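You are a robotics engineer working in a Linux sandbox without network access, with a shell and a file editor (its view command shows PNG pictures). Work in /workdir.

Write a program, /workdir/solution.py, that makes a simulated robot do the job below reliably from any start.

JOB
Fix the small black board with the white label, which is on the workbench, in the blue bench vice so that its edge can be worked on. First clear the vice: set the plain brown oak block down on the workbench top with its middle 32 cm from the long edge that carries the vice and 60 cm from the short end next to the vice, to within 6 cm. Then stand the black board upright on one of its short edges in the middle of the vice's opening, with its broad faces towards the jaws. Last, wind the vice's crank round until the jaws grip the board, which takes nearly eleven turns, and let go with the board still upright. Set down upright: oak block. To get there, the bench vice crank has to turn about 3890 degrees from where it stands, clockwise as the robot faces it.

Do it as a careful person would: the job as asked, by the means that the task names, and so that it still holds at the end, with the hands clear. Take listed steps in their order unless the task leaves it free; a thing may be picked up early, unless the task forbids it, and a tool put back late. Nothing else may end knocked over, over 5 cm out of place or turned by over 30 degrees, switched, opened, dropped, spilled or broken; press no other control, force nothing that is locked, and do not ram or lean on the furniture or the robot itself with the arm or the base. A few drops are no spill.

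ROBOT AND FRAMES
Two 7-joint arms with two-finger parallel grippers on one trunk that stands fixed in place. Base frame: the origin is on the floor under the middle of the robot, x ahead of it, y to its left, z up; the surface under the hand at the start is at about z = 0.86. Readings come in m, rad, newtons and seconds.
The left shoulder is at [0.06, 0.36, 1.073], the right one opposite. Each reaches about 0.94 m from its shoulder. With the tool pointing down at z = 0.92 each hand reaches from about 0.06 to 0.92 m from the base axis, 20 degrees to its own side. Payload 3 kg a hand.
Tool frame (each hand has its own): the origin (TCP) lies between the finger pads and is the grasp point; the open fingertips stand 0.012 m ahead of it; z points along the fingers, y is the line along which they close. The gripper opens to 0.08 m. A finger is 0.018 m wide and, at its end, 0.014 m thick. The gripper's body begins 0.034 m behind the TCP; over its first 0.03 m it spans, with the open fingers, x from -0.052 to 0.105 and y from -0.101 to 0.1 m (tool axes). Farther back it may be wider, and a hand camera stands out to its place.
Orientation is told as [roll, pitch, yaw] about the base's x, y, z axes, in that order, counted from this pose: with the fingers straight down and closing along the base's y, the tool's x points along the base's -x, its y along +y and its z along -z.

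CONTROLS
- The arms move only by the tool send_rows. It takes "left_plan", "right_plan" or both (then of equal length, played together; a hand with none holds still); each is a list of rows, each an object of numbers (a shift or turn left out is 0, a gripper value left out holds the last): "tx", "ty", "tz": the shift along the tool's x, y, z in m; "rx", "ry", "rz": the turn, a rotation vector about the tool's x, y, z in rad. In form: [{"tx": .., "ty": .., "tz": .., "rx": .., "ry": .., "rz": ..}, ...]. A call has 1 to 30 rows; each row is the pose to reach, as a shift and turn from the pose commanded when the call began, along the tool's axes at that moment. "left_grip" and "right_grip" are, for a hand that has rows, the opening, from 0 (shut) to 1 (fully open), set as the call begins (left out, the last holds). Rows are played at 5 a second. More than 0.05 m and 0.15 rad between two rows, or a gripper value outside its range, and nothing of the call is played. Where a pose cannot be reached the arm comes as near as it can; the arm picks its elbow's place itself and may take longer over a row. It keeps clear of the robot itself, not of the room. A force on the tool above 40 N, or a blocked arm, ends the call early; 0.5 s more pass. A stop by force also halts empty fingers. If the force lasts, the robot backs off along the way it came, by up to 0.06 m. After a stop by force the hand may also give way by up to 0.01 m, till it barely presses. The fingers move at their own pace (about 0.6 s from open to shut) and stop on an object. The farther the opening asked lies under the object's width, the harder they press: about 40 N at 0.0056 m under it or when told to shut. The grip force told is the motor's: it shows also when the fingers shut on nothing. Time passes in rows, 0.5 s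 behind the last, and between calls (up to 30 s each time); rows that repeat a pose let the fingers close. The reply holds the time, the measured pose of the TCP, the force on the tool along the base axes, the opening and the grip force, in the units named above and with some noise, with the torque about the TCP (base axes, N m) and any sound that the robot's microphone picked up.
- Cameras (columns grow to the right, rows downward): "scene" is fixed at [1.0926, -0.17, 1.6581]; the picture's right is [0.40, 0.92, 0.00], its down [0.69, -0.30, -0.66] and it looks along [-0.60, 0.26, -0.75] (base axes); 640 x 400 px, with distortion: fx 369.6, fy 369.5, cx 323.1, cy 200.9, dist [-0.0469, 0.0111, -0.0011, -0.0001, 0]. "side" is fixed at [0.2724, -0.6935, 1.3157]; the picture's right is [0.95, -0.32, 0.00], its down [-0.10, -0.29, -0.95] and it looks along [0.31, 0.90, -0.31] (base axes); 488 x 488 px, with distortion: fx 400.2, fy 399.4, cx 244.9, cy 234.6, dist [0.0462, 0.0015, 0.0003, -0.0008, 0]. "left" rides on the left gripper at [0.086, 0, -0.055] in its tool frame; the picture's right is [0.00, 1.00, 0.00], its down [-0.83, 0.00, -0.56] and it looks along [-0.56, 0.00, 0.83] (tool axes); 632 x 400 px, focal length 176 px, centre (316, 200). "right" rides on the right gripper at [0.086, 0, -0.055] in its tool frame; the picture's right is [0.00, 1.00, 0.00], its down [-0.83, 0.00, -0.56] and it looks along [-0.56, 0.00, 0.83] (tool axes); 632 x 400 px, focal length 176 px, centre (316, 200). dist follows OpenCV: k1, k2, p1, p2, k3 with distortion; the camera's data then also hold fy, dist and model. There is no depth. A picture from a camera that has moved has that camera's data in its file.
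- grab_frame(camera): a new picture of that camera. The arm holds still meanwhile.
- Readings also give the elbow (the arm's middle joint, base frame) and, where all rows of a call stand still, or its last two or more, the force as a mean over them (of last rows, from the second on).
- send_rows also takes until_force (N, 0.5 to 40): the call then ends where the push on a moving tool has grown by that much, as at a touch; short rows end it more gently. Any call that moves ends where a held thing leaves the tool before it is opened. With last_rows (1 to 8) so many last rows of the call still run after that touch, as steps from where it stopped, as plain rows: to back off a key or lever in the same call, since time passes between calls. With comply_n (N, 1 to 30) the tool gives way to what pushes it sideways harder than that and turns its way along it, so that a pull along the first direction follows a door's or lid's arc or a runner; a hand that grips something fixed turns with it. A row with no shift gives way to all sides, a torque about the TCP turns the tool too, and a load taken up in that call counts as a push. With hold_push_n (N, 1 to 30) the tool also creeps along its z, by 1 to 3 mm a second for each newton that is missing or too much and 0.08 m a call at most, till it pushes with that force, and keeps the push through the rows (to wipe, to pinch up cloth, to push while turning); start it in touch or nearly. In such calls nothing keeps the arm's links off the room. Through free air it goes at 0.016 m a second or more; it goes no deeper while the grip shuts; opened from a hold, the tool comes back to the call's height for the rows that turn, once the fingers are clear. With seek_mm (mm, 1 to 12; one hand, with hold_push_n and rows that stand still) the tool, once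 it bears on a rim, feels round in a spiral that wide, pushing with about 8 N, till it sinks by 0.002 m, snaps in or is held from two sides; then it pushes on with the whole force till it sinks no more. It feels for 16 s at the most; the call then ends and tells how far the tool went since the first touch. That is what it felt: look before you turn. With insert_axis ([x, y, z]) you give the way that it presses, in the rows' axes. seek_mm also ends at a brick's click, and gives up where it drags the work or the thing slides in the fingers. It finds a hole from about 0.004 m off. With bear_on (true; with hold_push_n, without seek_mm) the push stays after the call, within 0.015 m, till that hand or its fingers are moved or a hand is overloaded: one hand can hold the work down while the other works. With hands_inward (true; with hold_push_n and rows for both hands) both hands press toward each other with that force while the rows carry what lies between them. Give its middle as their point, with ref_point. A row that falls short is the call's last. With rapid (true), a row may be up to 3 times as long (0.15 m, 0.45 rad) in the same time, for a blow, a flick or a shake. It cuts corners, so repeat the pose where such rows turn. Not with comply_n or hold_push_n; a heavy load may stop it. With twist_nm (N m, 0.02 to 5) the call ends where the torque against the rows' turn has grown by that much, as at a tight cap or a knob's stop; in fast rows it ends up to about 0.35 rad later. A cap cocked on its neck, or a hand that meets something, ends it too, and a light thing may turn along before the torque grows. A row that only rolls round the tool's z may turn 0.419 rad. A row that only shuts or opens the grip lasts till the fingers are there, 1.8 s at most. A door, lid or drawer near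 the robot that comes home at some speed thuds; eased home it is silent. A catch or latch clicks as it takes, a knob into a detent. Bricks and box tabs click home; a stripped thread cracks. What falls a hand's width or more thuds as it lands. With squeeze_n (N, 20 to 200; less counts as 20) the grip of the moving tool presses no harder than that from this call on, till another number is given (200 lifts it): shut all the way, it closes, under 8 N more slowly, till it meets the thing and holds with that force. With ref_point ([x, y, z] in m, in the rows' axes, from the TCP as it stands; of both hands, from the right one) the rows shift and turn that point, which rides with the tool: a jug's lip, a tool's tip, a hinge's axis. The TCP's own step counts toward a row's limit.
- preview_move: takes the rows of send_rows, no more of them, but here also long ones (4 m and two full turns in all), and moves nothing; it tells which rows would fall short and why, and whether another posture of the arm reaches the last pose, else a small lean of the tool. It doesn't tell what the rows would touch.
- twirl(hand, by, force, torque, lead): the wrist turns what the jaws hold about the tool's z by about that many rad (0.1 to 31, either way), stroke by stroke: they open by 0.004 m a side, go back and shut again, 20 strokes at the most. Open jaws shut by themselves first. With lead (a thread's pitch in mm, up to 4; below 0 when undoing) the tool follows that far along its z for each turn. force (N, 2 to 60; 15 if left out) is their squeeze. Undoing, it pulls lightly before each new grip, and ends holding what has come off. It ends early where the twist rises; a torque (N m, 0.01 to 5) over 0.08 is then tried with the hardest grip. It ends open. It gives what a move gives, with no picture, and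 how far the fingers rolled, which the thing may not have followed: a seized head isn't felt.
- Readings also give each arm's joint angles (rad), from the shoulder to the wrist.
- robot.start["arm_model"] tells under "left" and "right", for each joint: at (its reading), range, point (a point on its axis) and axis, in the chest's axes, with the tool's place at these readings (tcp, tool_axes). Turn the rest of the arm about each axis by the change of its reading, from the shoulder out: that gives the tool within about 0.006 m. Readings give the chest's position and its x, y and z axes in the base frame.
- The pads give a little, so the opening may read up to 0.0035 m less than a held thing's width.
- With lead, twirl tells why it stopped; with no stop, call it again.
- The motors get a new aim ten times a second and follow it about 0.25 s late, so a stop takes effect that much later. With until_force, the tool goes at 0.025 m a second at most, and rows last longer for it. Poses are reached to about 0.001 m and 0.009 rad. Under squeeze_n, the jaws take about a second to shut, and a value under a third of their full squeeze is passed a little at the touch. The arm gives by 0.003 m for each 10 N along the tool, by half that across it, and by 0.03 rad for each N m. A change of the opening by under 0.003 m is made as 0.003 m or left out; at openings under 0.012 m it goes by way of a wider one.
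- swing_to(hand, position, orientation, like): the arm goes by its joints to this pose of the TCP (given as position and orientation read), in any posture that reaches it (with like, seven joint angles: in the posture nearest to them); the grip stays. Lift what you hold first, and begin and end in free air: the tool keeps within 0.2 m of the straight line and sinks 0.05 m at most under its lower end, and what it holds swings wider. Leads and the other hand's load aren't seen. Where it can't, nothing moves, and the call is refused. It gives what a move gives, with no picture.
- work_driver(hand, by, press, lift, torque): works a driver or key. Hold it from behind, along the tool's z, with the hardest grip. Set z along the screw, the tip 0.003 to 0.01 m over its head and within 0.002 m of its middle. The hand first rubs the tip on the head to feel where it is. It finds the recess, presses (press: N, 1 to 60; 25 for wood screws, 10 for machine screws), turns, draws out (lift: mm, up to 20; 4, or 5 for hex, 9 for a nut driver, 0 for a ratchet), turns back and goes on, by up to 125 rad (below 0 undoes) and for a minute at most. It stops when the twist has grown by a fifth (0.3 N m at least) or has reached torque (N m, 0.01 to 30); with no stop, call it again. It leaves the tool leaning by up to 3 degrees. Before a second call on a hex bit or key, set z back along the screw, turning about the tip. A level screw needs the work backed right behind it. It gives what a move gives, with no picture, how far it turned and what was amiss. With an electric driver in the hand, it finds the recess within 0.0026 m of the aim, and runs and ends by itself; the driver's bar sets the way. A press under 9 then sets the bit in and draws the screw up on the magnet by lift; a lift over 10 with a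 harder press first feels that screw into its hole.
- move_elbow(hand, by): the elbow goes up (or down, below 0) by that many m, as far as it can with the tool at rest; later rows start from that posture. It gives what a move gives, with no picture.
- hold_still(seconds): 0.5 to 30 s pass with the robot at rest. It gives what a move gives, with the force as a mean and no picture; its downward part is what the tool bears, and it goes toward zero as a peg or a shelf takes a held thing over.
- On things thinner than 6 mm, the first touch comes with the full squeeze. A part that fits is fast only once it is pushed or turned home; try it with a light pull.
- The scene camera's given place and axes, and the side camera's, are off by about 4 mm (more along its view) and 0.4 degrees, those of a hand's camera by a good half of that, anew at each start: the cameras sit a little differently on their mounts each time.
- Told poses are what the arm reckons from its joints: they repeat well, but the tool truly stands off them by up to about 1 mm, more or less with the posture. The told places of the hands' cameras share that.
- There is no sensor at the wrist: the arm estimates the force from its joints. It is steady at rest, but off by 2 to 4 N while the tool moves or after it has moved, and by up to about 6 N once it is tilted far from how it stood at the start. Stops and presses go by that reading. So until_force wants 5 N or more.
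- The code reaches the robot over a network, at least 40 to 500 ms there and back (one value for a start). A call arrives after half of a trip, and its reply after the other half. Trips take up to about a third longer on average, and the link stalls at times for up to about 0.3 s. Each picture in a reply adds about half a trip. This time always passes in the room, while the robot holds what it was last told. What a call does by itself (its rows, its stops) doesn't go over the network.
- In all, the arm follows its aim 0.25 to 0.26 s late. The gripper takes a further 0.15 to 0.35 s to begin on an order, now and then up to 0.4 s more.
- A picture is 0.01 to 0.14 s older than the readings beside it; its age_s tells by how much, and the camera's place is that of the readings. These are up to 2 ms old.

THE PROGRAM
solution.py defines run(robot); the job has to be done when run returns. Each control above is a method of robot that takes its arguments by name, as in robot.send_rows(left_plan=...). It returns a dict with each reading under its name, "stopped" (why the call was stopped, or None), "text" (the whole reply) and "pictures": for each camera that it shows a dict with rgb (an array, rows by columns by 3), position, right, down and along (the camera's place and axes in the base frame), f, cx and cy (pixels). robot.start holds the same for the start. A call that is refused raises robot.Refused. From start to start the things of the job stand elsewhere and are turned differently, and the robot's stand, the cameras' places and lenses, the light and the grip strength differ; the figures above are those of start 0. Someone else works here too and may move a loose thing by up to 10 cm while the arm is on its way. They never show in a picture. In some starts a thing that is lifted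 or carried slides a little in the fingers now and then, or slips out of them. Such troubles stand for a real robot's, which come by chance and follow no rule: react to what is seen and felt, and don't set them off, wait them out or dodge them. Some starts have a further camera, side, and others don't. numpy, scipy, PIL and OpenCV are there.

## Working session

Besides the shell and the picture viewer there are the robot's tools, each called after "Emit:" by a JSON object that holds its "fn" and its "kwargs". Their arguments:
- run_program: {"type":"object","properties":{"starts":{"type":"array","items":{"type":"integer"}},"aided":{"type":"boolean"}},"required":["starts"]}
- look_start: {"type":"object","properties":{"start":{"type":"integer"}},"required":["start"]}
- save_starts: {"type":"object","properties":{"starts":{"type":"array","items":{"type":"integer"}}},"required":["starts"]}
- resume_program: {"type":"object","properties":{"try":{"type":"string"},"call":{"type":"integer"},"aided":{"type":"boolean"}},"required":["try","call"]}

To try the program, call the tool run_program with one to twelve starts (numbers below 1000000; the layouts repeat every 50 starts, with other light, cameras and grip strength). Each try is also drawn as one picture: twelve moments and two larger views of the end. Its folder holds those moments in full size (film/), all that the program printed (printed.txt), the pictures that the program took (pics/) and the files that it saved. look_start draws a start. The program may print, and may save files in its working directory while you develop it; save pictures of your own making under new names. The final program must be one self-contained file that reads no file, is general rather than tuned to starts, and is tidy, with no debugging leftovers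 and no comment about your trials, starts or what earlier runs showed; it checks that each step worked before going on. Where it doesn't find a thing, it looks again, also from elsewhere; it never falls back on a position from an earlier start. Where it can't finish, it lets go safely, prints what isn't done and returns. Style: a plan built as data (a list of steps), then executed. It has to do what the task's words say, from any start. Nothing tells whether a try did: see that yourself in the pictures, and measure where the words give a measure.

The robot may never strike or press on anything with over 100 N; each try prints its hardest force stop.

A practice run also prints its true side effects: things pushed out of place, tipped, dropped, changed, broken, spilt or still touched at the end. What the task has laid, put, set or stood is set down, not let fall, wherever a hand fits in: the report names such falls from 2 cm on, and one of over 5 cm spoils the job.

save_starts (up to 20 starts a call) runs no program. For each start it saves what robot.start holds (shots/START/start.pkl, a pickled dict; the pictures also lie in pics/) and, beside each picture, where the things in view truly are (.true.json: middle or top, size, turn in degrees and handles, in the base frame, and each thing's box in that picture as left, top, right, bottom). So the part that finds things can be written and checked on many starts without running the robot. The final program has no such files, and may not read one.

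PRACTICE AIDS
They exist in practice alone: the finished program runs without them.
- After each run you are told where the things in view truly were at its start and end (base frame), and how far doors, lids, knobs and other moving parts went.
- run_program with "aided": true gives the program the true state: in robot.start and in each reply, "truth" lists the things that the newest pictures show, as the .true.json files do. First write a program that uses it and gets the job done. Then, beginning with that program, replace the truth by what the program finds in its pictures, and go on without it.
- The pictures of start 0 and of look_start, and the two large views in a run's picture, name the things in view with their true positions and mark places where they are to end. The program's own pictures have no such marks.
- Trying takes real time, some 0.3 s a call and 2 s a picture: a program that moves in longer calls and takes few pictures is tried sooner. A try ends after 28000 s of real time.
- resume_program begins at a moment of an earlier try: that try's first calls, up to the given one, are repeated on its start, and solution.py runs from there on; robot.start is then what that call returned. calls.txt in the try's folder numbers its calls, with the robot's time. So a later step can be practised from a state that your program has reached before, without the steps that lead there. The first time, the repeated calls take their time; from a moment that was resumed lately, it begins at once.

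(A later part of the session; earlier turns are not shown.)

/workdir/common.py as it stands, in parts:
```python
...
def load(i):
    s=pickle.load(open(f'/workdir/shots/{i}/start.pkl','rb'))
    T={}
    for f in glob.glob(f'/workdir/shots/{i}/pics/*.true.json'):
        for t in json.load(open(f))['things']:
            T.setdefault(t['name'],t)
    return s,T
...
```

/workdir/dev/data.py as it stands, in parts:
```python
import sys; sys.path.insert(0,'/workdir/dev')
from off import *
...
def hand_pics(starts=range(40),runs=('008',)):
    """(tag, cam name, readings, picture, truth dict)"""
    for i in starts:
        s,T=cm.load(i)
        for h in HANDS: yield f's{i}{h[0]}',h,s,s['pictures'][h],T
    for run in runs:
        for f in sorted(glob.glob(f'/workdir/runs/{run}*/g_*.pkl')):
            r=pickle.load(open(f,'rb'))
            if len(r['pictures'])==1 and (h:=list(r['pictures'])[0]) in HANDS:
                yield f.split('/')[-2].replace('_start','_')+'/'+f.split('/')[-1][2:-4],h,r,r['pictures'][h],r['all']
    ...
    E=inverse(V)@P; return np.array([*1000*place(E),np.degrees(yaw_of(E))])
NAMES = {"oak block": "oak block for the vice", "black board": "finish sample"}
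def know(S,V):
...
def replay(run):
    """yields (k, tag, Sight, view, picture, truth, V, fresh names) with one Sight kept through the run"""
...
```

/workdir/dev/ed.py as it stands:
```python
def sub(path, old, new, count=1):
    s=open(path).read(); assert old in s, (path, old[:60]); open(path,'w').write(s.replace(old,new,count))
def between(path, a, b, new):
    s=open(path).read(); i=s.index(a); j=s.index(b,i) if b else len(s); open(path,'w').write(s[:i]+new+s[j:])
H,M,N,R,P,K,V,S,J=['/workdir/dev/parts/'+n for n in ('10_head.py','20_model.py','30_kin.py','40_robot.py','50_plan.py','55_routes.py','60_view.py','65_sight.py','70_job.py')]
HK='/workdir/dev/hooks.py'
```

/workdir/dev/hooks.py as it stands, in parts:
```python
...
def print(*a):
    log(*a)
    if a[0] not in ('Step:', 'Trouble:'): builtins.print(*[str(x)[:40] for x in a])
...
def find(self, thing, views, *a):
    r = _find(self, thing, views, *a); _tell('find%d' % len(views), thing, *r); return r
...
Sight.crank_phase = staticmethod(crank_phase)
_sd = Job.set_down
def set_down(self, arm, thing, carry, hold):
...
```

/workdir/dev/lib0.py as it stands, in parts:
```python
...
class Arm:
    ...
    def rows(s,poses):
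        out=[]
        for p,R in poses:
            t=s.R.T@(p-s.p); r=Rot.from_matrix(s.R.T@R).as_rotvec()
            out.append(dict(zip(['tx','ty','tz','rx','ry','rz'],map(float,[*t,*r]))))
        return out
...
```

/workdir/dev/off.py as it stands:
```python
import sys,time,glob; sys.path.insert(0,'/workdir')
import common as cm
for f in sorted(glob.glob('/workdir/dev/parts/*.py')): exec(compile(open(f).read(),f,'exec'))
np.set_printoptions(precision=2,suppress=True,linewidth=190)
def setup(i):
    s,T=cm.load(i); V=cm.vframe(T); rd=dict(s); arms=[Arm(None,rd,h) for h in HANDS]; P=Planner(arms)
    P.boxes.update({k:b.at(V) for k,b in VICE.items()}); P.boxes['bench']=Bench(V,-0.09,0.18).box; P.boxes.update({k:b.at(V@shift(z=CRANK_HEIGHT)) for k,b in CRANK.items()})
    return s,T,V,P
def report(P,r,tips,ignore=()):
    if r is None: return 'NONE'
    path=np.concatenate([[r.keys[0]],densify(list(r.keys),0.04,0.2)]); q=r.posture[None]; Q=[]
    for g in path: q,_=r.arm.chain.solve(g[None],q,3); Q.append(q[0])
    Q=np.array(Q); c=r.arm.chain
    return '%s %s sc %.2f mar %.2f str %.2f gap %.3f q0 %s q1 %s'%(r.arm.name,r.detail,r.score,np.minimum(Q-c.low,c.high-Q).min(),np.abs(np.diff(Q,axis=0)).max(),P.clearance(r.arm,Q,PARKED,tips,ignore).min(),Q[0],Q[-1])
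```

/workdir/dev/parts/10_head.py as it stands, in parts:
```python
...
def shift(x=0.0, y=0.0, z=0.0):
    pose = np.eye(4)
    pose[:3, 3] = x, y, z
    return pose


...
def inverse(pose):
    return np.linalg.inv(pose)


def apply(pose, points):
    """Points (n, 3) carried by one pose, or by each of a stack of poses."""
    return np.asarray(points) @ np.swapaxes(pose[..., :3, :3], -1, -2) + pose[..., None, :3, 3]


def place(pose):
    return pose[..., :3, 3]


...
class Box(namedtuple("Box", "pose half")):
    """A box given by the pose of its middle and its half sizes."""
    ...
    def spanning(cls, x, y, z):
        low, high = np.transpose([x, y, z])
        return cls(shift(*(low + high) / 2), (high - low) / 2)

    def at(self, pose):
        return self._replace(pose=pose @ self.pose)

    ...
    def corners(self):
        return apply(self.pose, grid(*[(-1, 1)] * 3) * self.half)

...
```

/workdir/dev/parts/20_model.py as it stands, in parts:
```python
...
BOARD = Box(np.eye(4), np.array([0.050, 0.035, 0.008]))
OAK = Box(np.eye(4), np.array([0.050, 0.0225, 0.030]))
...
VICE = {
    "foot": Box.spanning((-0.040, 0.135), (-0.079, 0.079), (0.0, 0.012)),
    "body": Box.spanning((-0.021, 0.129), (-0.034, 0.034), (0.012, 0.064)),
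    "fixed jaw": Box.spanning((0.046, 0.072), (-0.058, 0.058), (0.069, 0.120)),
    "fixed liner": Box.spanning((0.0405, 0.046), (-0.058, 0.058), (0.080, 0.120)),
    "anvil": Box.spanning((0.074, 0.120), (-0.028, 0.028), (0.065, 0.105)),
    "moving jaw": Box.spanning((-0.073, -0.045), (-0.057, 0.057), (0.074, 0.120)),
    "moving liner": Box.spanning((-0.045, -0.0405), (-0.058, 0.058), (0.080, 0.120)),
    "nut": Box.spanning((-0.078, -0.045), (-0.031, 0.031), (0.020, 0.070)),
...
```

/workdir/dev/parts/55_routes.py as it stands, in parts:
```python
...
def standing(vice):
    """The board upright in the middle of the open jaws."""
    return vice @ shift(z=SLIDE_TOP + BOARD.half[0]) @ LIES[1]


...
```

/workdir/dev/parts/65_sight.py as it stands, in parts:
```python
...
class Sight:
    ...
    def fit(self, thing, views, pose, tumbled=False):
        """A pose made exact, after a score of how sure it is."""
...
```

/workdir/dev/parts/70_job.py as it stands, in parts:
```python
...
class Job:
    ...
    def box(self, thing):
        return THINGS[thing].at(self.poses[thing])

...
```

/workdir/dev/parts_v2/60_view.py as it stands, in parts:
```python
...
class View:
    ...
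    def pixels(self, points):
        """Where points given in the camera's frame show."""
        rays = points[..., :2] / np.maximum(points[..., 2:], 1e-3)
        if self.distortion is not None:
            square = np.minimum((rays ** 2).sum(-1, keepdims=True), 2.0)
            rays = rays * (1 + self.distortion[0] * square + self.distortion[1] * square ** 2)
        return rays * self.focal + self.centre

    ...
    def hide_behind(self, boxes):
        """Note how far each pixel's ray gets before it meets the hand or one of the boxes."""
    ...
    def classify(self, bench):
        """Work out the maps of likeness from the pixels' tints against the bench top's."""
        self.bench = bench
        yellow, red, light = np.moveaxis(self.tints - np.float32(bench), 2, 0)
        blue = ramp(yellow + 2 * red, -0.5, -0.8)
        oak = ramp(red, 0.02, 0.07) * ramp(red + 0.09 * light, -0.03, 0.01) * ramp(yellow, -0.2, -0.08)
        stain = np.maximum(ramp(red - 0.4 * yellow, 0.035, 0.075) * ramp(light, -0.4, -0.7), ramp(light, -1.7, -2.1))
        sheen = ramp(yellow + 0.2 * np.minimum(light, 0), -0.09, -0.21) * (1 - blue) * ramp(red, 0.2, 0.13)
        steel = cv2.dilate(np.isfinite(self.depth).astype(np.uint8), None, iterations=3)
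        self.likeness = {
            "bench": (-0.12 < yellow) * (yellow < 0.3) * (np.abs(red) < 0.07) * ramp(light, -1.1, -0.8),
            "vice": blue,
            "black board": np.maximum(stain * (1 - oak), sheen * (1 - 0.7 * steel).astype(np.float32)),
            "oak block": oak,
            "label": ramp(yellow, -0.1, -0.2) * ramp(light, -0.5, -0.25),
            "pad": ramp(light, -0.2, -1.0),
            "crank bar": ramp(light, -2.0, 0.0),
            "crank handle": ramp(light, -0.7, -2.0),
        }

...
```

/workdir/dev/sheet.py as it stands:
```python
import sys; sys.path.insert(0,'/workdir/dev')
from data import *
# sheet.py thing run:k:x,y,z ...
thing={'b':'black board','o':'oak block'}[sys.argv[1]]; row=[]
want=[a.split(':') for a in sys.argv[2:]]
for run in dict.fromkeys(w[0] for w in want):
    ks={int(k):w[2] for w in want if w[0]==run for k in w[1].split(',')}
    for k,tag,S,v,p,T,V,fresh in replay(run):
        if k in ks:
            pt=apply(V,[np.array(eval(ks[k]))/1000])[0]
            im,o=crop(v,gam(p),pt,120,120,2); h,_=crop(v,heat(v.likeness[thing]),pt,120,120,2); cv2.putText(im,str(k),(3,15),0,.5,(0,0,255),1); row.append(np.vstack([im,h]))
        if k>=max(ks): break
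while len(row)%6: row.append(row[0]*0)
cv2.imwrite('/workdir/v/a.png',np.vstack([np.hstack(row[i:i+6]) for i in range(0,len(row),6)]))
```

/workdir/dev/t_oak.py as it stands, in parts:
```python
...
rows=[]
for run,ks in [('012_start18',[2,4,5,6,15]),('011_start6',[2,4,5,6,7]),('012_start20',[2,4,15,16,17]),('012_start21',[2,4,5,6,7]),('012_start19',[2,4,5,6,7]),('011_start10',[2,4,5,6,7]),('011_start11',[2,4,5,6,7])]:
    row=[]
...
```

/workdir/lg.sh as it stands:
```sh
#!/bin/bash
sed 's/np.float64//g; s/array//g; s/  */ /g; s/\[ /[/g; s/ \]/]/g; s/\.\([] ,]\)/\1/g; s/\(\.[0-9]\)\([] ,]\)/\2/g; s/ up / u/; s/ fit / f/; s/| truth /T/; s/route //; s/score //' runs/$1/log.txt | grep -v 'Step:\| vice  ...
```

View /workdir/v/a.png

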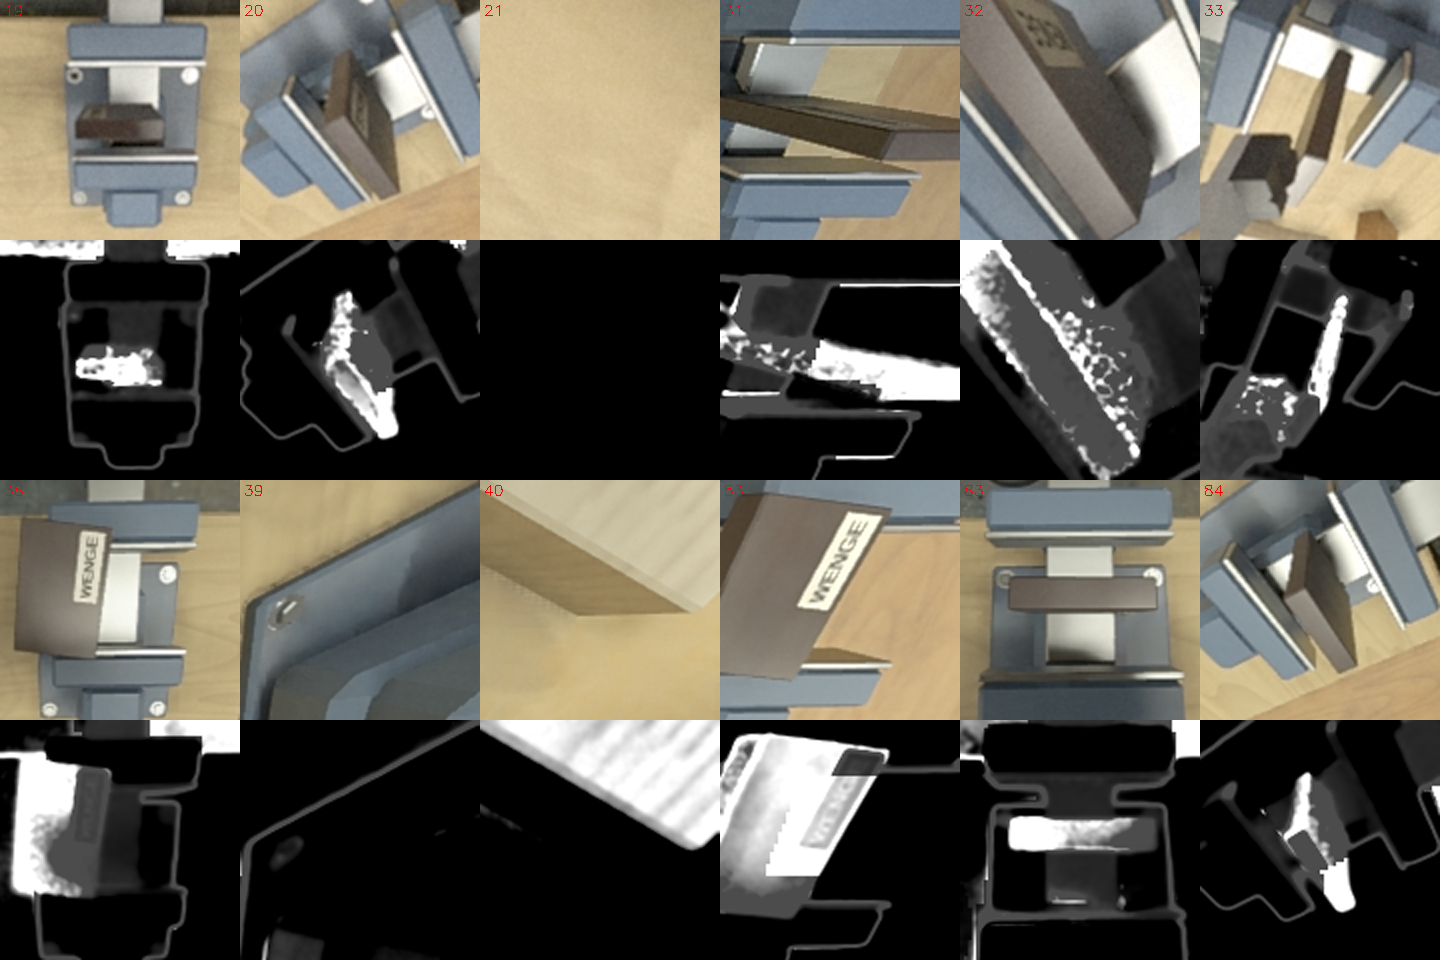

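```bash
cd /workdir && cat > dev/t_pix.py <<'E'
import sys; sys.path.insert(0,'/workdir/dev')
from data import *
import os
rng=np.random.default_rng(0); out=[]
def mask(v,box,er=1):
    c=apply(inverse(v.camera),box.corners())
    if c[:,2].min()<0.03: return np.zeros(v.depth.shape,bool)
    m=cv2.fillConvexPoly(np.zeros(v.depth.shape,np.uint8),cv2.convexHull(v.pixels(c).astype(np.int32)),1)
    return (cv2.erode(m,None,iterations=er) if er>0 else cv2.dilate(m,None,iterations=-er))>0
def first(v,box,others):
    v.hide_behind(others); d=v.depth.copy(); v.hide_behind(others+[box]); return (cv2.erode((v.depth<d).astype(np.uint8),None,iterations=2)>0)
for run in sorted(os.listdir('/workdir/runs')):
    if run<'009': continue
    last=None
    for k,tag,S,v,p,T,V,fresh in replay(run):
        if k>90 or (run=='012_start19' and k>12) or (run=='012_start20' and k>40): break
        if 'set_down' in tag: continue
        B,O=S.poses['black board'],S.poses['oak block']; t=v.tints-np.float32(v.bench); vb=S.vice_boxes
        def add(c,m,n=300):
            x=t[m]
            if len(x)>30: out.append((c,run,k,x[rng.choice(len(x),n)]))
        if B is not None and 'finish sample' in fresh and np.linalg.norm(place(B)-place(v.camera))<0.5:
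            if abs(B[2,2])<0.5: B=S.fit('black board',[v],standing(V))[1] if np.linalg.norm(place(B)-place(standing(V)))<0.004 else None
            if B is not None: add('board_up' if abs(B[2,2])<0.5 else 'board',first(v,BOARD.at(B),vb+([OAK.at(O)] if O is not None else [])))
        tb,to=T['finish sample'],T['oak block for the vice']
        cover=[Box(shift(*x['centre']),np.array([.062]*3)) for x in (tb,to)]
        if np.linalg.norm(place(V)-place(v.camera))<0.5 and 'finish sample' in fresh:
            bx=dict(zip(VICE,vb))
            for c,names in (('steel',['slide']),('liner',['fixed liner','moving liner']),('blue',['foot','fixed jaw','anvil','moving jaw'])):
                add(c,np.any([first(v,bx[n],[b for m,b in bx.items() if m!=n]+cover) for n in names],0))
        if O is not None and 'oak block for the vice' in fresh and abs(O[2,2])>0.9 and np.linalg.norm(place(O)-place(v.camera))<0.5:
            add('oak',first(v,Box(O,np.array([.022,.022,.03])),vb+cover[:1]))
        if 'finish sample' in fresh and 'oak block for the vice' in fresh:
            add('bench',first(v,Box.spanning((-0.07,0.36),(-0.48,0.16),(-0.001,0)).at(V),vb+cover))
pickle.dump(out,open('/tmp/pix.pkl','wb'))
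from collections import Counter; print(Counter(o[0] for o in out))
E
time python dev/t_pix.py
cat > /tmp/pp.py <<'E'
import pickle,numpy as np,cv2
D=pickle.load(open('/tmp/pix.pkl','rb')); rows=[]
cl=['board','board_up','steel','liner','blue','oak','bench']
for name,f in (('yellow/red',lambda x:(x[:,0]/1.4+0.75,0.5-x[:,1]/0.7)),('stain/light',lambda x:((x[:,1]-0.4*x[:,0])/0.5+0.4,0.25-x[:,2]/3.6)),('yellow/light',lambda x:(x[:,0]/1.4+0.75,0.25-x[:,2]/3.6))):
    row=[]
    for c in cl:
        x=np.vstack([d[3] for d in D if d[0]==c]); u,v=f(x); h=np.histogram2d(v,u,200,[[0,1],[0,1]])[0]
        im=cv2.applyColorMap((255*np.log1p(h)/np.log1p(h.max())).astype(np.uint8),cv2.COLORMAP_INFERNO)
        o=f(np.zeros((1,3))); a,b=int(o[0][0]*200),int(o[1][0]*200); im[b,::2]=255; im[::2,a]=255; im[:,0]=128; im[0]=128
        cv2.putText(im,c+' '+name,(2,12),0,.4,(255,255,255),1); row.append(im)
    rows.append(np.hstack(row))
cv2.imwrite('/workdir/v/a.png',np.vstack(rows))
E
python /tmp/pp.py
```

```text
Counter({'bench': 414, 'blue': 293, 'board': 213, 'steel': 181, 'oak': 175, 'liner': 137, 'board_up': 19})
real	2m10.760s
user	4m16.891s
sys	0m1.191s
```

View /workdir/v/a.png

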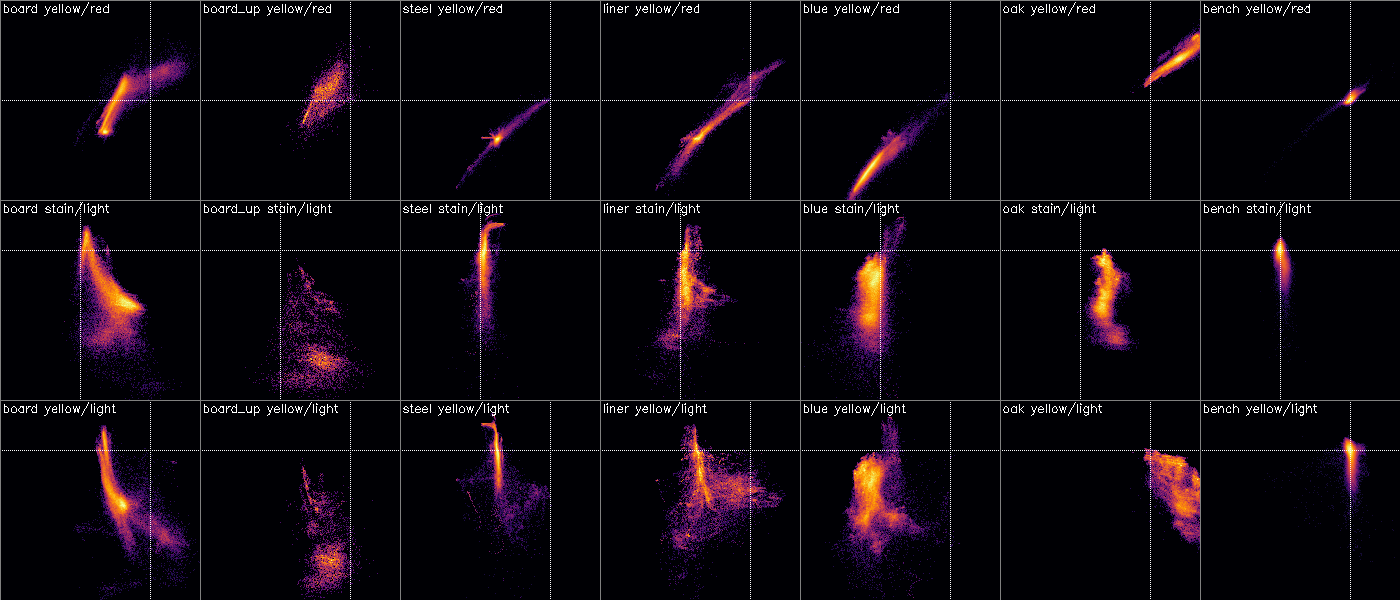

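```bash
cd /workdir && cat > /tmp/pr.py <<'E'
import pickle,numpy as np
np.set_printoptions(precision=2,suppress=True,linewidth=200)
D=pickle.load(open('/tmp/pix.pkl','rb'))
def ramp(v,a,b): return np.clip((v-a)/(b-a),0,1)
def rule(x,var,steel):
    yellow,red,light=x.T
    blue = ramp(yellow + 2 * red, -0.5, -0.8)
    oak = ramp(red, 0.02, 0.07) * ramp(red + 0.09 * light, -0.03, 0.01) * ramp(yellow, -0.2, -0.08)
    st=red-0.4*yellow
    stain = np.maximum(ramp(st, 0.035, 0.075) * ramp(light, -0.4, -0.7), ramp(light, -1.7, -2.1))
    sheen = ramp(yellow + 0.2 * np.minimum(light, 0), -0.09, -0.21) * (1 - blue) * ramp(red, 0.2, 0.13)
    old=np.maximum(stain*(1-oak),sheen*(1-0.7*steel))
    if var==0: return old
    a,b=var
    mauve=ramp(st,a,b)*ramp(yellow,-0.08,-0.18)*ramp(light,0.3,0.1)*(1-blue)
    return np.maximum(old,mauve)
for var in (0,(0.02,0.045),(0.025,0.05),(0.015,0.035),(0.03,0.055)):
    print(var)
    for c in ['board','board_up','steel','liner','blue','oak','bench']:
        m=np.array([rule(d[3],var,c!='bench').mean() for d in D if d[0]==c]); print('  ',c,np.percentile(m,[2,10,25,50,75,90,98]))
E
python /tmp/pr.py | grep -v 'oak\|bench\|blue' ; python /tmp/pr.py | grep 'oak\|bench\|blue' | head -6; grep -h 'find' runs/012_start2[01]/log.txt | grep bla | grep BIG | sed 's/  */ /g' | awk '{for(i=1;i<=NF;i++) if($i=="fit" && $(i+1)>0.42) print}' | cut -c1-90 | head -24
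```

```text
0
   board [0.38 0.46 0.63 0.76 0.81 0.85 0.92]
   board_up [0.57 0.74 0.85 0.89 0.93 0.97 0.99]
   steel [0.1  0.13 0.15 0.16 0.18 0.2  0.23]
   liner [0.09 0.13 0.16 0.21 0.25 0.28 0.54]
(0.02, 0.045)
   board [0.57 0.69 0.78 0.83 0.86 0.88 0.96]
   board_up [0.81 0.86 0.89 0.92 0.96 0.99 1.  ]
   steel [0.1  0.13 0.15 0.16 0.18 0.2  0.26]
   liner [0.11 0.15 0.17 0.22 0.27 0.3  0.62]
(0.025, 0.05)
   board [0.53 0.65 0.76 0.82 0.85 0.88 0.94]
   board_up [0.79 0.85 0.88 0.91 0.96 0.99 0.99]
   steel [0.1  0.13 0.15 0.16 0.18 0.2  0.24]
   liner [0.11 0.14 0.17 0.21 0.26 0.29 0.6 ]
(0.015, 0.035)
   board [0.65 0.76 0.81 0.85 0.87 0.9  0.97]
   board_up [0.84 0.88 0.9  0.93 0.97 0.99 1.  ]
   steel [0.1  0.14 0.15 0.16 0.18 0.21 0.3 ]
   liner [0.11 0.15 0.2  0.24 0.31 0.36 0.66]
(0.03, 0.055)
   board [0.49 0.62 0.74 0.8  0.84 0.87 0.94]
   board_up [0.77 0.85 0.88 0.91 0.96 0.97 0.99]
   steel [0.1  0.13 0.15 0.16 0.18 0.2  0.24]
   liner [0.1  0.14 0.17 0.21 0.25 0.29 0.59]
   blue [0.   0.   0.   0.01 0.02 0.05 0.11]
   oak [0.   0.   0.   0.   0.   0.   0.01]
   bench [0.   0.   0.   0.   0.01 0.01 0.04]
   blue [0.   0.   0.   0.01 0.02 0.05 0.11]
   oak [0.   0.   0.   0.   0.   0.   0.01]
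   bench [0.   0.   0.   0.   0.01 0.01 0.04]
 314 find2 g20 bla [422.9 -51.7 50. ] up [1. 0. 0.] fit 0.44 | truth [ 312. -115. 8.] tilt
 319 find3 g21 bla [445.9 -59. 24.1] up [-0.29 -0.14 -0.95] fit 0.46 | truth [ 312. -115. 
 344 find3 g24 bla [ 453.2 -664.8 8. ] up [0. 0. 1.] fit 0.43 | truth [ 312. -115. 8.] til
 360 find1 g25 bla [397.6 -44.4 50. ] up [1. 0. 0.] fit 0.48 | truth [ 312. -115. 8.] tilt
 370 find3 g27 bla [440. -54. 30.8] up [ 0.29 0.24 -0.92] fit 0.45 | truth [ 312. -115. 8.
 398 find1 g31 bla [ 34.1 107.3 50. ] up [1. 0. 0.] fit 0.66 | truth [ 312. -115. 8.] tilt
 422 find1 g34 bla [ 12.4 -17.7 120. ] up [1. 0. 0.] fit 0.72 | truth [ 312. -115. 8.] til
 446 find3 g39 bla [431.5 -42.1 41.8] up [0.25 0.9 0.35] fit 0.47 | truth [ 312. -115. 8.]
 464 find2 g41 bla [ 311.3 -669.9 8. ] up [0. 0. 1.] fit 0.45 | truth [ 312. -115. 8.] til
 469 find3 g42 bla [ 425. -640.7 27.8] up [0.4 0.15 0.9 ] fit 0.66 | truth [ 312. -115. 8.
 486 find3 g45 bla [ 420.4 -669.7 31.2] up [-0.3 -0.26 0.92] fit 0.48 | truth [ 312. -115.
 529 find1 g52 bla [399.7 -42.4 50. ] up [ 1. -0. 0.] fit 0.48 | truth [ 312. -115. 8.] ti
 564 find1 g58 bla [ 33.2 110.3 50. ] up [1. 0. 0.] fit 0.66 | truth [ 312. -115. 8.] tilt
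 587 find1 g61 bla [ 4. -14.6 120. ] up [1. 0. 0.] fit 0.51 | truth [ 312. -115. 8.] tilt 
 590 find2 g62 bla [406.9 -55.8 50. ] up [1. 0. 0.] fit 0.43 | truth [ 312. -115. 8.] tilt
 640 find1 g70 bla [422.3 -44.1 50. ] up [1. 0. 0.] fit 0.46 | truth [ 312. -115. 8.] tilt
 677 find1 g76 bla [ 32.2 103.1 50. ] up [ 1. -0. 0.] fit 0.66 | truth [ 312. -115. 8.] ti
 700 find1 g79 bla [ 4.3 -14.2 120. ] up [1. 0. 0.] fit 0.51 | truth [ 312. -115. 8.] tilt
 703 find2 g80 bla [402. -58.5 50. ] up [1. 0. 0.] fit 0.43 | truth [ 312. -115. 8.] tilt 
 756 find1 g88 bla [400.2 -44.4 50. ] up [1. 0. 0.] fit 0.49 | truth [ 312. -115. 8.] tilt
 792 find1 g94 bla [ 32.5 104. 50. ] up [1. 0. 0.] fit 0.66 | truth [ 312. -115. 8.] tilt 
 814 find1 g97 bla [ 3.4 -14.4 120. ] up [ 1. -0. 0.] fit 0.57 | truth [ 312. -115. 8.] ti
 871 find1 g106 bla [400.9 -43.6 50. ] up [1. 0. 0.] fit 0.48 | truth [ 312. -115. 8.] til
 907 find1 g112 bla [ 31.8 114.6 50. ] up [1. 0. 0.] fit 0.61 | truth [ 312. -115. 8.] til
```

```bash
cd /workdir && python - <<'E'
import sys; sys.path.insert(0,'dev')
from ed import *
sub(V,'''        stain = np.maximum(ramp(red - 0.4 * yellow, 0.035, 0.075) * ramp(light, -0.4, -0.7), ramp(light, -1.7, -2.1))
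''','''        rust = red - 0.4 * yellow
        stain = np.maximum(ramp(rust, 0.035, 0.075) * ramp(light, -0.4, -0.7), ramp(light, -1.7, -2.1))
        mauve = ramp(rust, 0.018, 0.04) * ramp(yellow, -0.08, -0.18) * ramp(light, 0.3, 0.1) * (1 - blue)
''')
sub(V,'''np.maximum(stain * (1 - oak), sheen * (1 - 0.7 * steel).astype(np.float32)),''','''np.max([stain * (1 - oak), mauve, sheen * (1 - 0.7 * steel)], 0).astype(np.float32),''')
E
W=110 ./lg.sh 012_start21 | grep -n 'g1[89]\|g2[0-9] \|g3[6-9]\|g5[3-9]\|g60\|g7[7-9]\|g8[0-9]\|DROP' | cut -d: -f2- | head -50; W=110 ./lg.sh 011_start6 | sed -n '/g10/,/g21/p'
```

```text
 30 DROP oak block [19 -51 201]
 122 DROP oak block [180 -414 153]
 192 find1 g18 bla [128 -157 8] u[0 0 1] f0.78 T[128 -159 8] tilt 0 err 1 dyaw -0.1
 194 check g19 bla [128 -158 8] u[0 0 1] f0.71 T[128 -159 8] tilt 0 err 0 dyaw -0.6
 209 DROP black board [19 -70 228]
 223 find1 g20 bla [70 -246 8] u[0 0 1] f0.83 T[70 -247 8] tilt 0 err 1 dyaw -1.3
 227 check g21 bla [70 -247 8] u[0 0 1] f0.60 T[70 -247 8] tilt 0 err 0 dyaw -0.6
 242 DROP black board [2 -62 221]
 256 find1 g22 bla [136 -98 8] u[0 0 1] f0.82 T[132 -98 19] tilt 10 err 11 BIG
 270 CHECKFAIL g23 bla [127 -87 8] u[0 0 1] f0.31 T[132 -98 19] tilt 10 err 16 BIG
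 275 find1 g24 bla [134 -98 8] u[0 0 1] f0.66 T[132 -98 19] tilt 10 err 11 BIG
 290 CHECKFAIL g25 bla [129 -98 8] u[0 0 1] f0.29 T[132 -98 19] tilt 10 err 11 BIG
 303 CHECKFAIL g26 bla [169 -155 22] u[0 0 1] f0.00 T[145 -140 8] tilt 0 err 31 BIG dyaw -88.2
 306 CHECKFAIL g27 bla [145 -155 22] u[0 0 1] f0.00 T[145 -140 8] tilt 0 err 20 BIG dyaw -26.0
 310 CHECKFAIL g28 bla [147 -137 22] u[0 0 1] f0.00 T[145 -140 8] tilt 0 err 14 BIG dyaw -20.3
 313 find1 g29 bla [145 -140 8] u[0 0 1] f0.71 T[145 -140 8] tilt 0 err 0 dyaw 0.6
 368 check g36 bla [151 -149 8] u[-0 -0 1] f0.67 T[152 -149 8] tilt 0 err 0 dyaw -0.2
 372 check g37 bla [151 -148 8] u[-0 -0 1] f0.67 T[152 -149 8] tilt 0 err 0 dyaw -0.2
 388 DROP black board [56 -49 227]
 400 find1 g38 bla [420 -103 50] u[1 0 0] f0.56 T[-7 -50 128] tilt 0 err 437 BIG dyaw -55.6
 404 find2 g39 bla [306 -671 8] u[0 0 1] f0.74 T[-7 -50 128] tilt 0 err 705 BIG dyaw -55.0
 487 find1 g53 bla [-5 -49 128] u[0 0 1] f0.43 T[-7 -50 128] tilt 0 err 1 dyaw -0.3
 489 find2 g54 bla [397 -112 50] u[1 0 0] f0.45 T[-7 -50 128] tilt 0 err 416 BIG dyaw 70.0
 494 find3 g55 bla [420 -103 50] u[1 0 0] f0.37 T[-7 -50 128] tilt 0 err 437 BIG dyaw -34.9
 501 find1 g56 bla [-7 -49 128] u[0 0 1] f0.77 T[-7 -50 128] tilt 0 err 1 dyaw 0.1
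 508 check g57 bla [-8 -48 128] u[0 0 1] f0.56 T[-7 -50 128] tilt 0 err 2 dyaw -0.8
 517 DROP black board [-26 -44 194]
 531 find1 g58 bla [22 -68 50] u[1 0 0] f0.48 T[-4 -47 128] tilt 0 err 85 BIG dyaw 60.6
 534 find2 g59 bla [0 -605 8] u[0 0 1] f0.52 T[-4 -47 128] tilt 0 err 570 BIG dyaw 7.8
 538 find3 g60 bla [308 -672 8] u[0 0 1] f0.59 T[-4 -47 128] tilt 0 err 709 BIG dyaw -55.5
 638 find1 g77 bla [-3 -47 128] u[0 0 1] f0.55 T[-4 -47 128] tilt 0 err 1 dyaw -0.5
 641 find2 g78 bla [396 -113 50] u[1 0 0] f0.43 T[-4 -47 128] tilt 0 err 414 BIG dyaw 70.1
 646 find3 g79 bla [-3 -47 128] u[0 0 1] f0.35 T[-4 -47 128] tilt 0 err 1 dyaw -0.3
 653 find1 g80 bla [-4 -46 128] u[0 0 1] f0.75 T[-4 -47 128] tilt 0 err 0 dyaw -0.3
 658 check g81 bla [-6 -45 128] u[0 0 1] f0.53 T[-4 -47 128] tilt 0 err 2 dyaw -1.9
 671 held g82 same ('err', ([0 , -0, 2]), 90, 90) 0.0697 39.1
 681 CHECKFAIL g83 bla [-1 1 120] u[1 0 -0] f0.30 T[-1 -0 120] tilt 90 err 1 
 685 CHECKFAIL g84 bla [-3 -0 120] u[1 0 -0] f0.15 T[-1 -0 120] tilt 90 err 1 
 688 check g85 bla [0 0 120] u[1 0 -0] f0.57 T[-1 -0 120] tilt 90 err 2 
 141 check g10 bla [114 -202 8] u[0 0 1] f0.80 T[114 -202 8] tilt 0 err 0 dyaw 0.3
 156 stop right stopped in row 11 (right hand): the held thing left the tool [0.65 0.119 1.061] 0.0198 []
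 156 Trouble: the right arm ended 167 mm short (stopped in row 11 (right hand): the held thing left the tool; 
 172 find1 g11 bla [126 -102 35] u[0 1 0] f0.70 T[126 -102 35] tilt 90 err 1 
 174 find2 g12 bla [125 -102 35] u[-0 1 0] f0.65 T[126 -102 35] tilt 90 err 0 
 174 Trouble: no arm has a clear way to take the black board
 184 find1 g13 bla [126 -103 35] u[0 1 0] f0.66 T[126 -102 35] tilt 90 err 1 
 188 find2 g14 bla [409 -93 50] u[1 0 0] f0.44 T[126 -102 35] tilt 90 err 284 BIG
 192 find3 g15 bla [126 -102 35] u[-0 1 0] f0.39 T[126 -102 35] tilt 90 err 0 
 201 find1 g16 bla [129 -602 8] u[0 0 1] f0.39 T[126 -102 35] tilt 90 err 501 BIG
 213 find2 g17 bla [127 -103 35] u[0 1 0] f0.22 T[126 -102 35] tilt 90 err 1 
 224 find3 g18 bla [446 -91 8] u[0 0 1] f0.27 T[126 -102 35] tilt 90 err 321 BIG
 233 find1 g19 bla [126 -102 35] u[0 1 0] f0.64 T[126 -102 35] tilt 90 err 0 
 238 find2 g20 bla [126 -102 35] u[-0 1 0] f0.54 T[126 -102 35] tilt 90 err 0 
 243 find3 g21 bla [125 -103 35] u[-0 1 0] f0.60 T[126 -102 35] tilt 90 err 1 
```

```bash
cd /workdir && cat > dev/t_odd.py <<'E'
import sys; sys.path.insert(0,'/workdir/dev')
from data import *
CASES={'012_start20':[((19,20,21),(5,-14,120)),((31,32,33),(5,-14,120)),((34,35,36),(5,-14,120))],
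       '012_start21':[((22,),(132,-98,19)),((22,23,24),(132,-98,19)),((38,39),(-7,-50,128)),((53,54,55),(-7,-50,128)),((56,),(-7,-50,128)),((58,59,60),(-4,-47,128)),((77,78,79),(-4,-47,128)),((83,84,85),(-1,0,120))],
       '011_start6':[((11,12),(126,-102,35)),((13,14,15),(126,-102,35)),((16,17,18),(126,-102,35)),((19,20,21),(126,-102,35))]}
for run,cases in CASES.items():
    vs={}; need={k for ks,_ in cases for k in ks}
    for k,tag,S,v,p,T,V,fresh in replay(run):
        if k in need: vs[k]=v
        if k>=max(need): break
    S.poses['black board']=None
    for ks,pt in cases:
        P=apply(V,[np.array(pt)/1000])[0]; res=[]
        for n in range(1,len(ks)+1):
            sc,pose=S.find('black board',[vs[k] for k in ks[:n]],V,P)
            res.append('-' if pose is None else '%.2f e%.0f t%.0f'%(sc,1000*np.linalg.norm(place(pose)-P),np.degrees(np.arccos(abs(pose[2,2])))))
        print(run,ks,' | '.join(res))
E
time python dev/t_odd.py; python dev/sheet.py b 012_start21:22,23,24,25:132,-98,19 012_start21:39,54,58,59:-4,-47,128 011_start6:14,15,16,17:126,-102,35
```

```text
012_start20 (19, 20, 21) 0.67 e3 t90 | 0.60 e1 t90 | 0.61 e2 t90
012_start20 (31, 32, 33) 0.60 e149 t90 | 0.41 e2 t90 | 0.38 e3 t90
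012_start20 (34, 35, 36) 0.73 e8 t90 | 0.56 e1 t90 | 0.60 e1 t90
012_start21 (22,) 0.82 e12 t0
012_start21 (22, 23, 24) 0.82 e12 t0 | 0.49 e12 t0 | 0.68 e2 t14
012_start21 (38, 39) 0.65 e1 t0 | 0.74 e707 t0
012_start21 (53, 54, 55) 0.72 e1 t0 | 0.64 e1 t0 | 0.67 e1 t2
012_start21 (56,) 0.79 e0 t0
012_start21 (58, 59, 60) 0.65 e1 t0 | 0.69 e1 tnan | 0.64 e710 t0
012_start21 (77, 78, 79) 0.71 e1 t0 | 0.63 e1 t0 | 0.67 e0 t0
012_start21 (83, 84, 85) 0.79 e1 t90 | 0.70 e1 t90 | 0.65 e1 t90
011_start6 (11, 12) 0.70 e1 t90 | 0.64 e1 t90
011_start6 (13, 14, 15) 0.66 e1 t90 | 0.52 e0 t90 | 0.52 e0 t90
011_start6 (16, 17, 18) 0.39 e501 t0 | 0.31 e1 t90 | 0.27 e321 t0
011_start6 (19, 20, 21) 0.64 e1 t90 | 0.57 e0 t90 | 0.61 e1 t90/workdir/dev/t_odd.py:16: RuntimeWarning: invalid value encountered in arccos
  res.append('-' if pose is None else '%.2f e%.0f t%.0f'%(sc,1000*np.linalg.norm(place(pose)-P),np.degrees(np.arccos(abs(pose[2,2])))))

real	1m28.925s
user	1m54.812s
sys	0m2.198s
```

View /workdir/v/a.png

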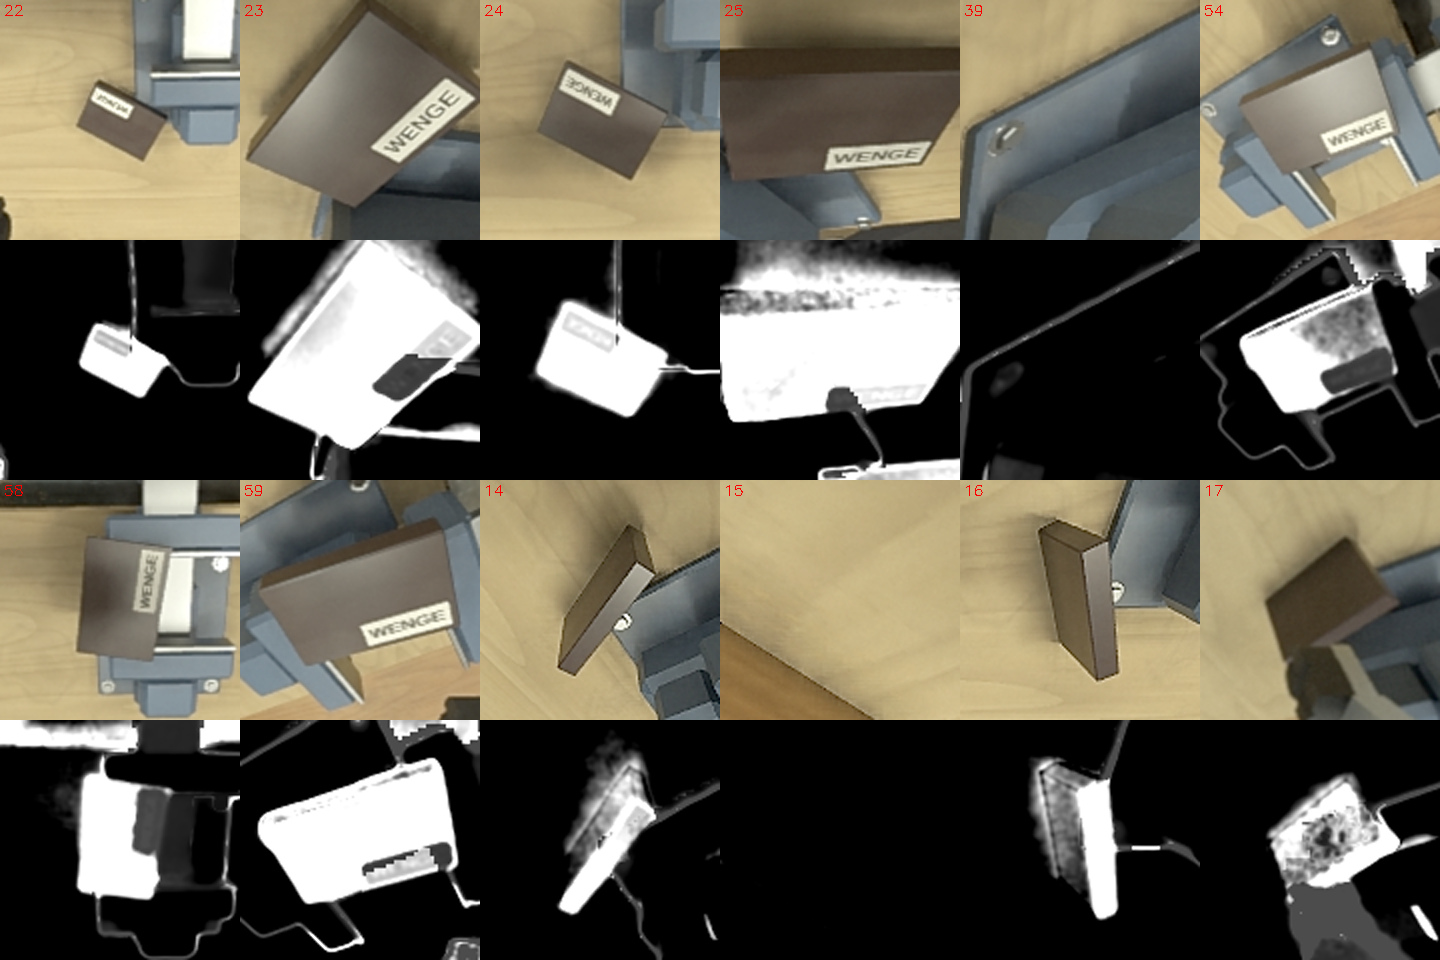

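```bash
cd /workdir && python dev/sheet.py b 012_start21:39,60:306,-671,8 012_start20:42:425,-640,28 012_start20:25:400,-44,30 011_start6:16:129,-602,8 011_start6:14:409,-93,30 && python -c "
import cv2,pickle,glob
a=cv2.imread('v/a.png'); r=pickle.load(open(glob.glob('runs/012_start21/g_39*')[0],'rb')); p=list(r['pictures'].values())[0]['rgb'][:,:,::-1]
s=pickle.load(open('shots/21/start.pkl','rb'))['pictures']['scene']['rgb'][:,:,::-1]
import numpy as np
b=np.hstack([p,s]); b=cv2.copyMakeBorder(b,0,0,0,1440-b.shape[1],0); cv2.imwrite('v/a.png',np.vstack([a,b]))"
```

```text
(no output)
```

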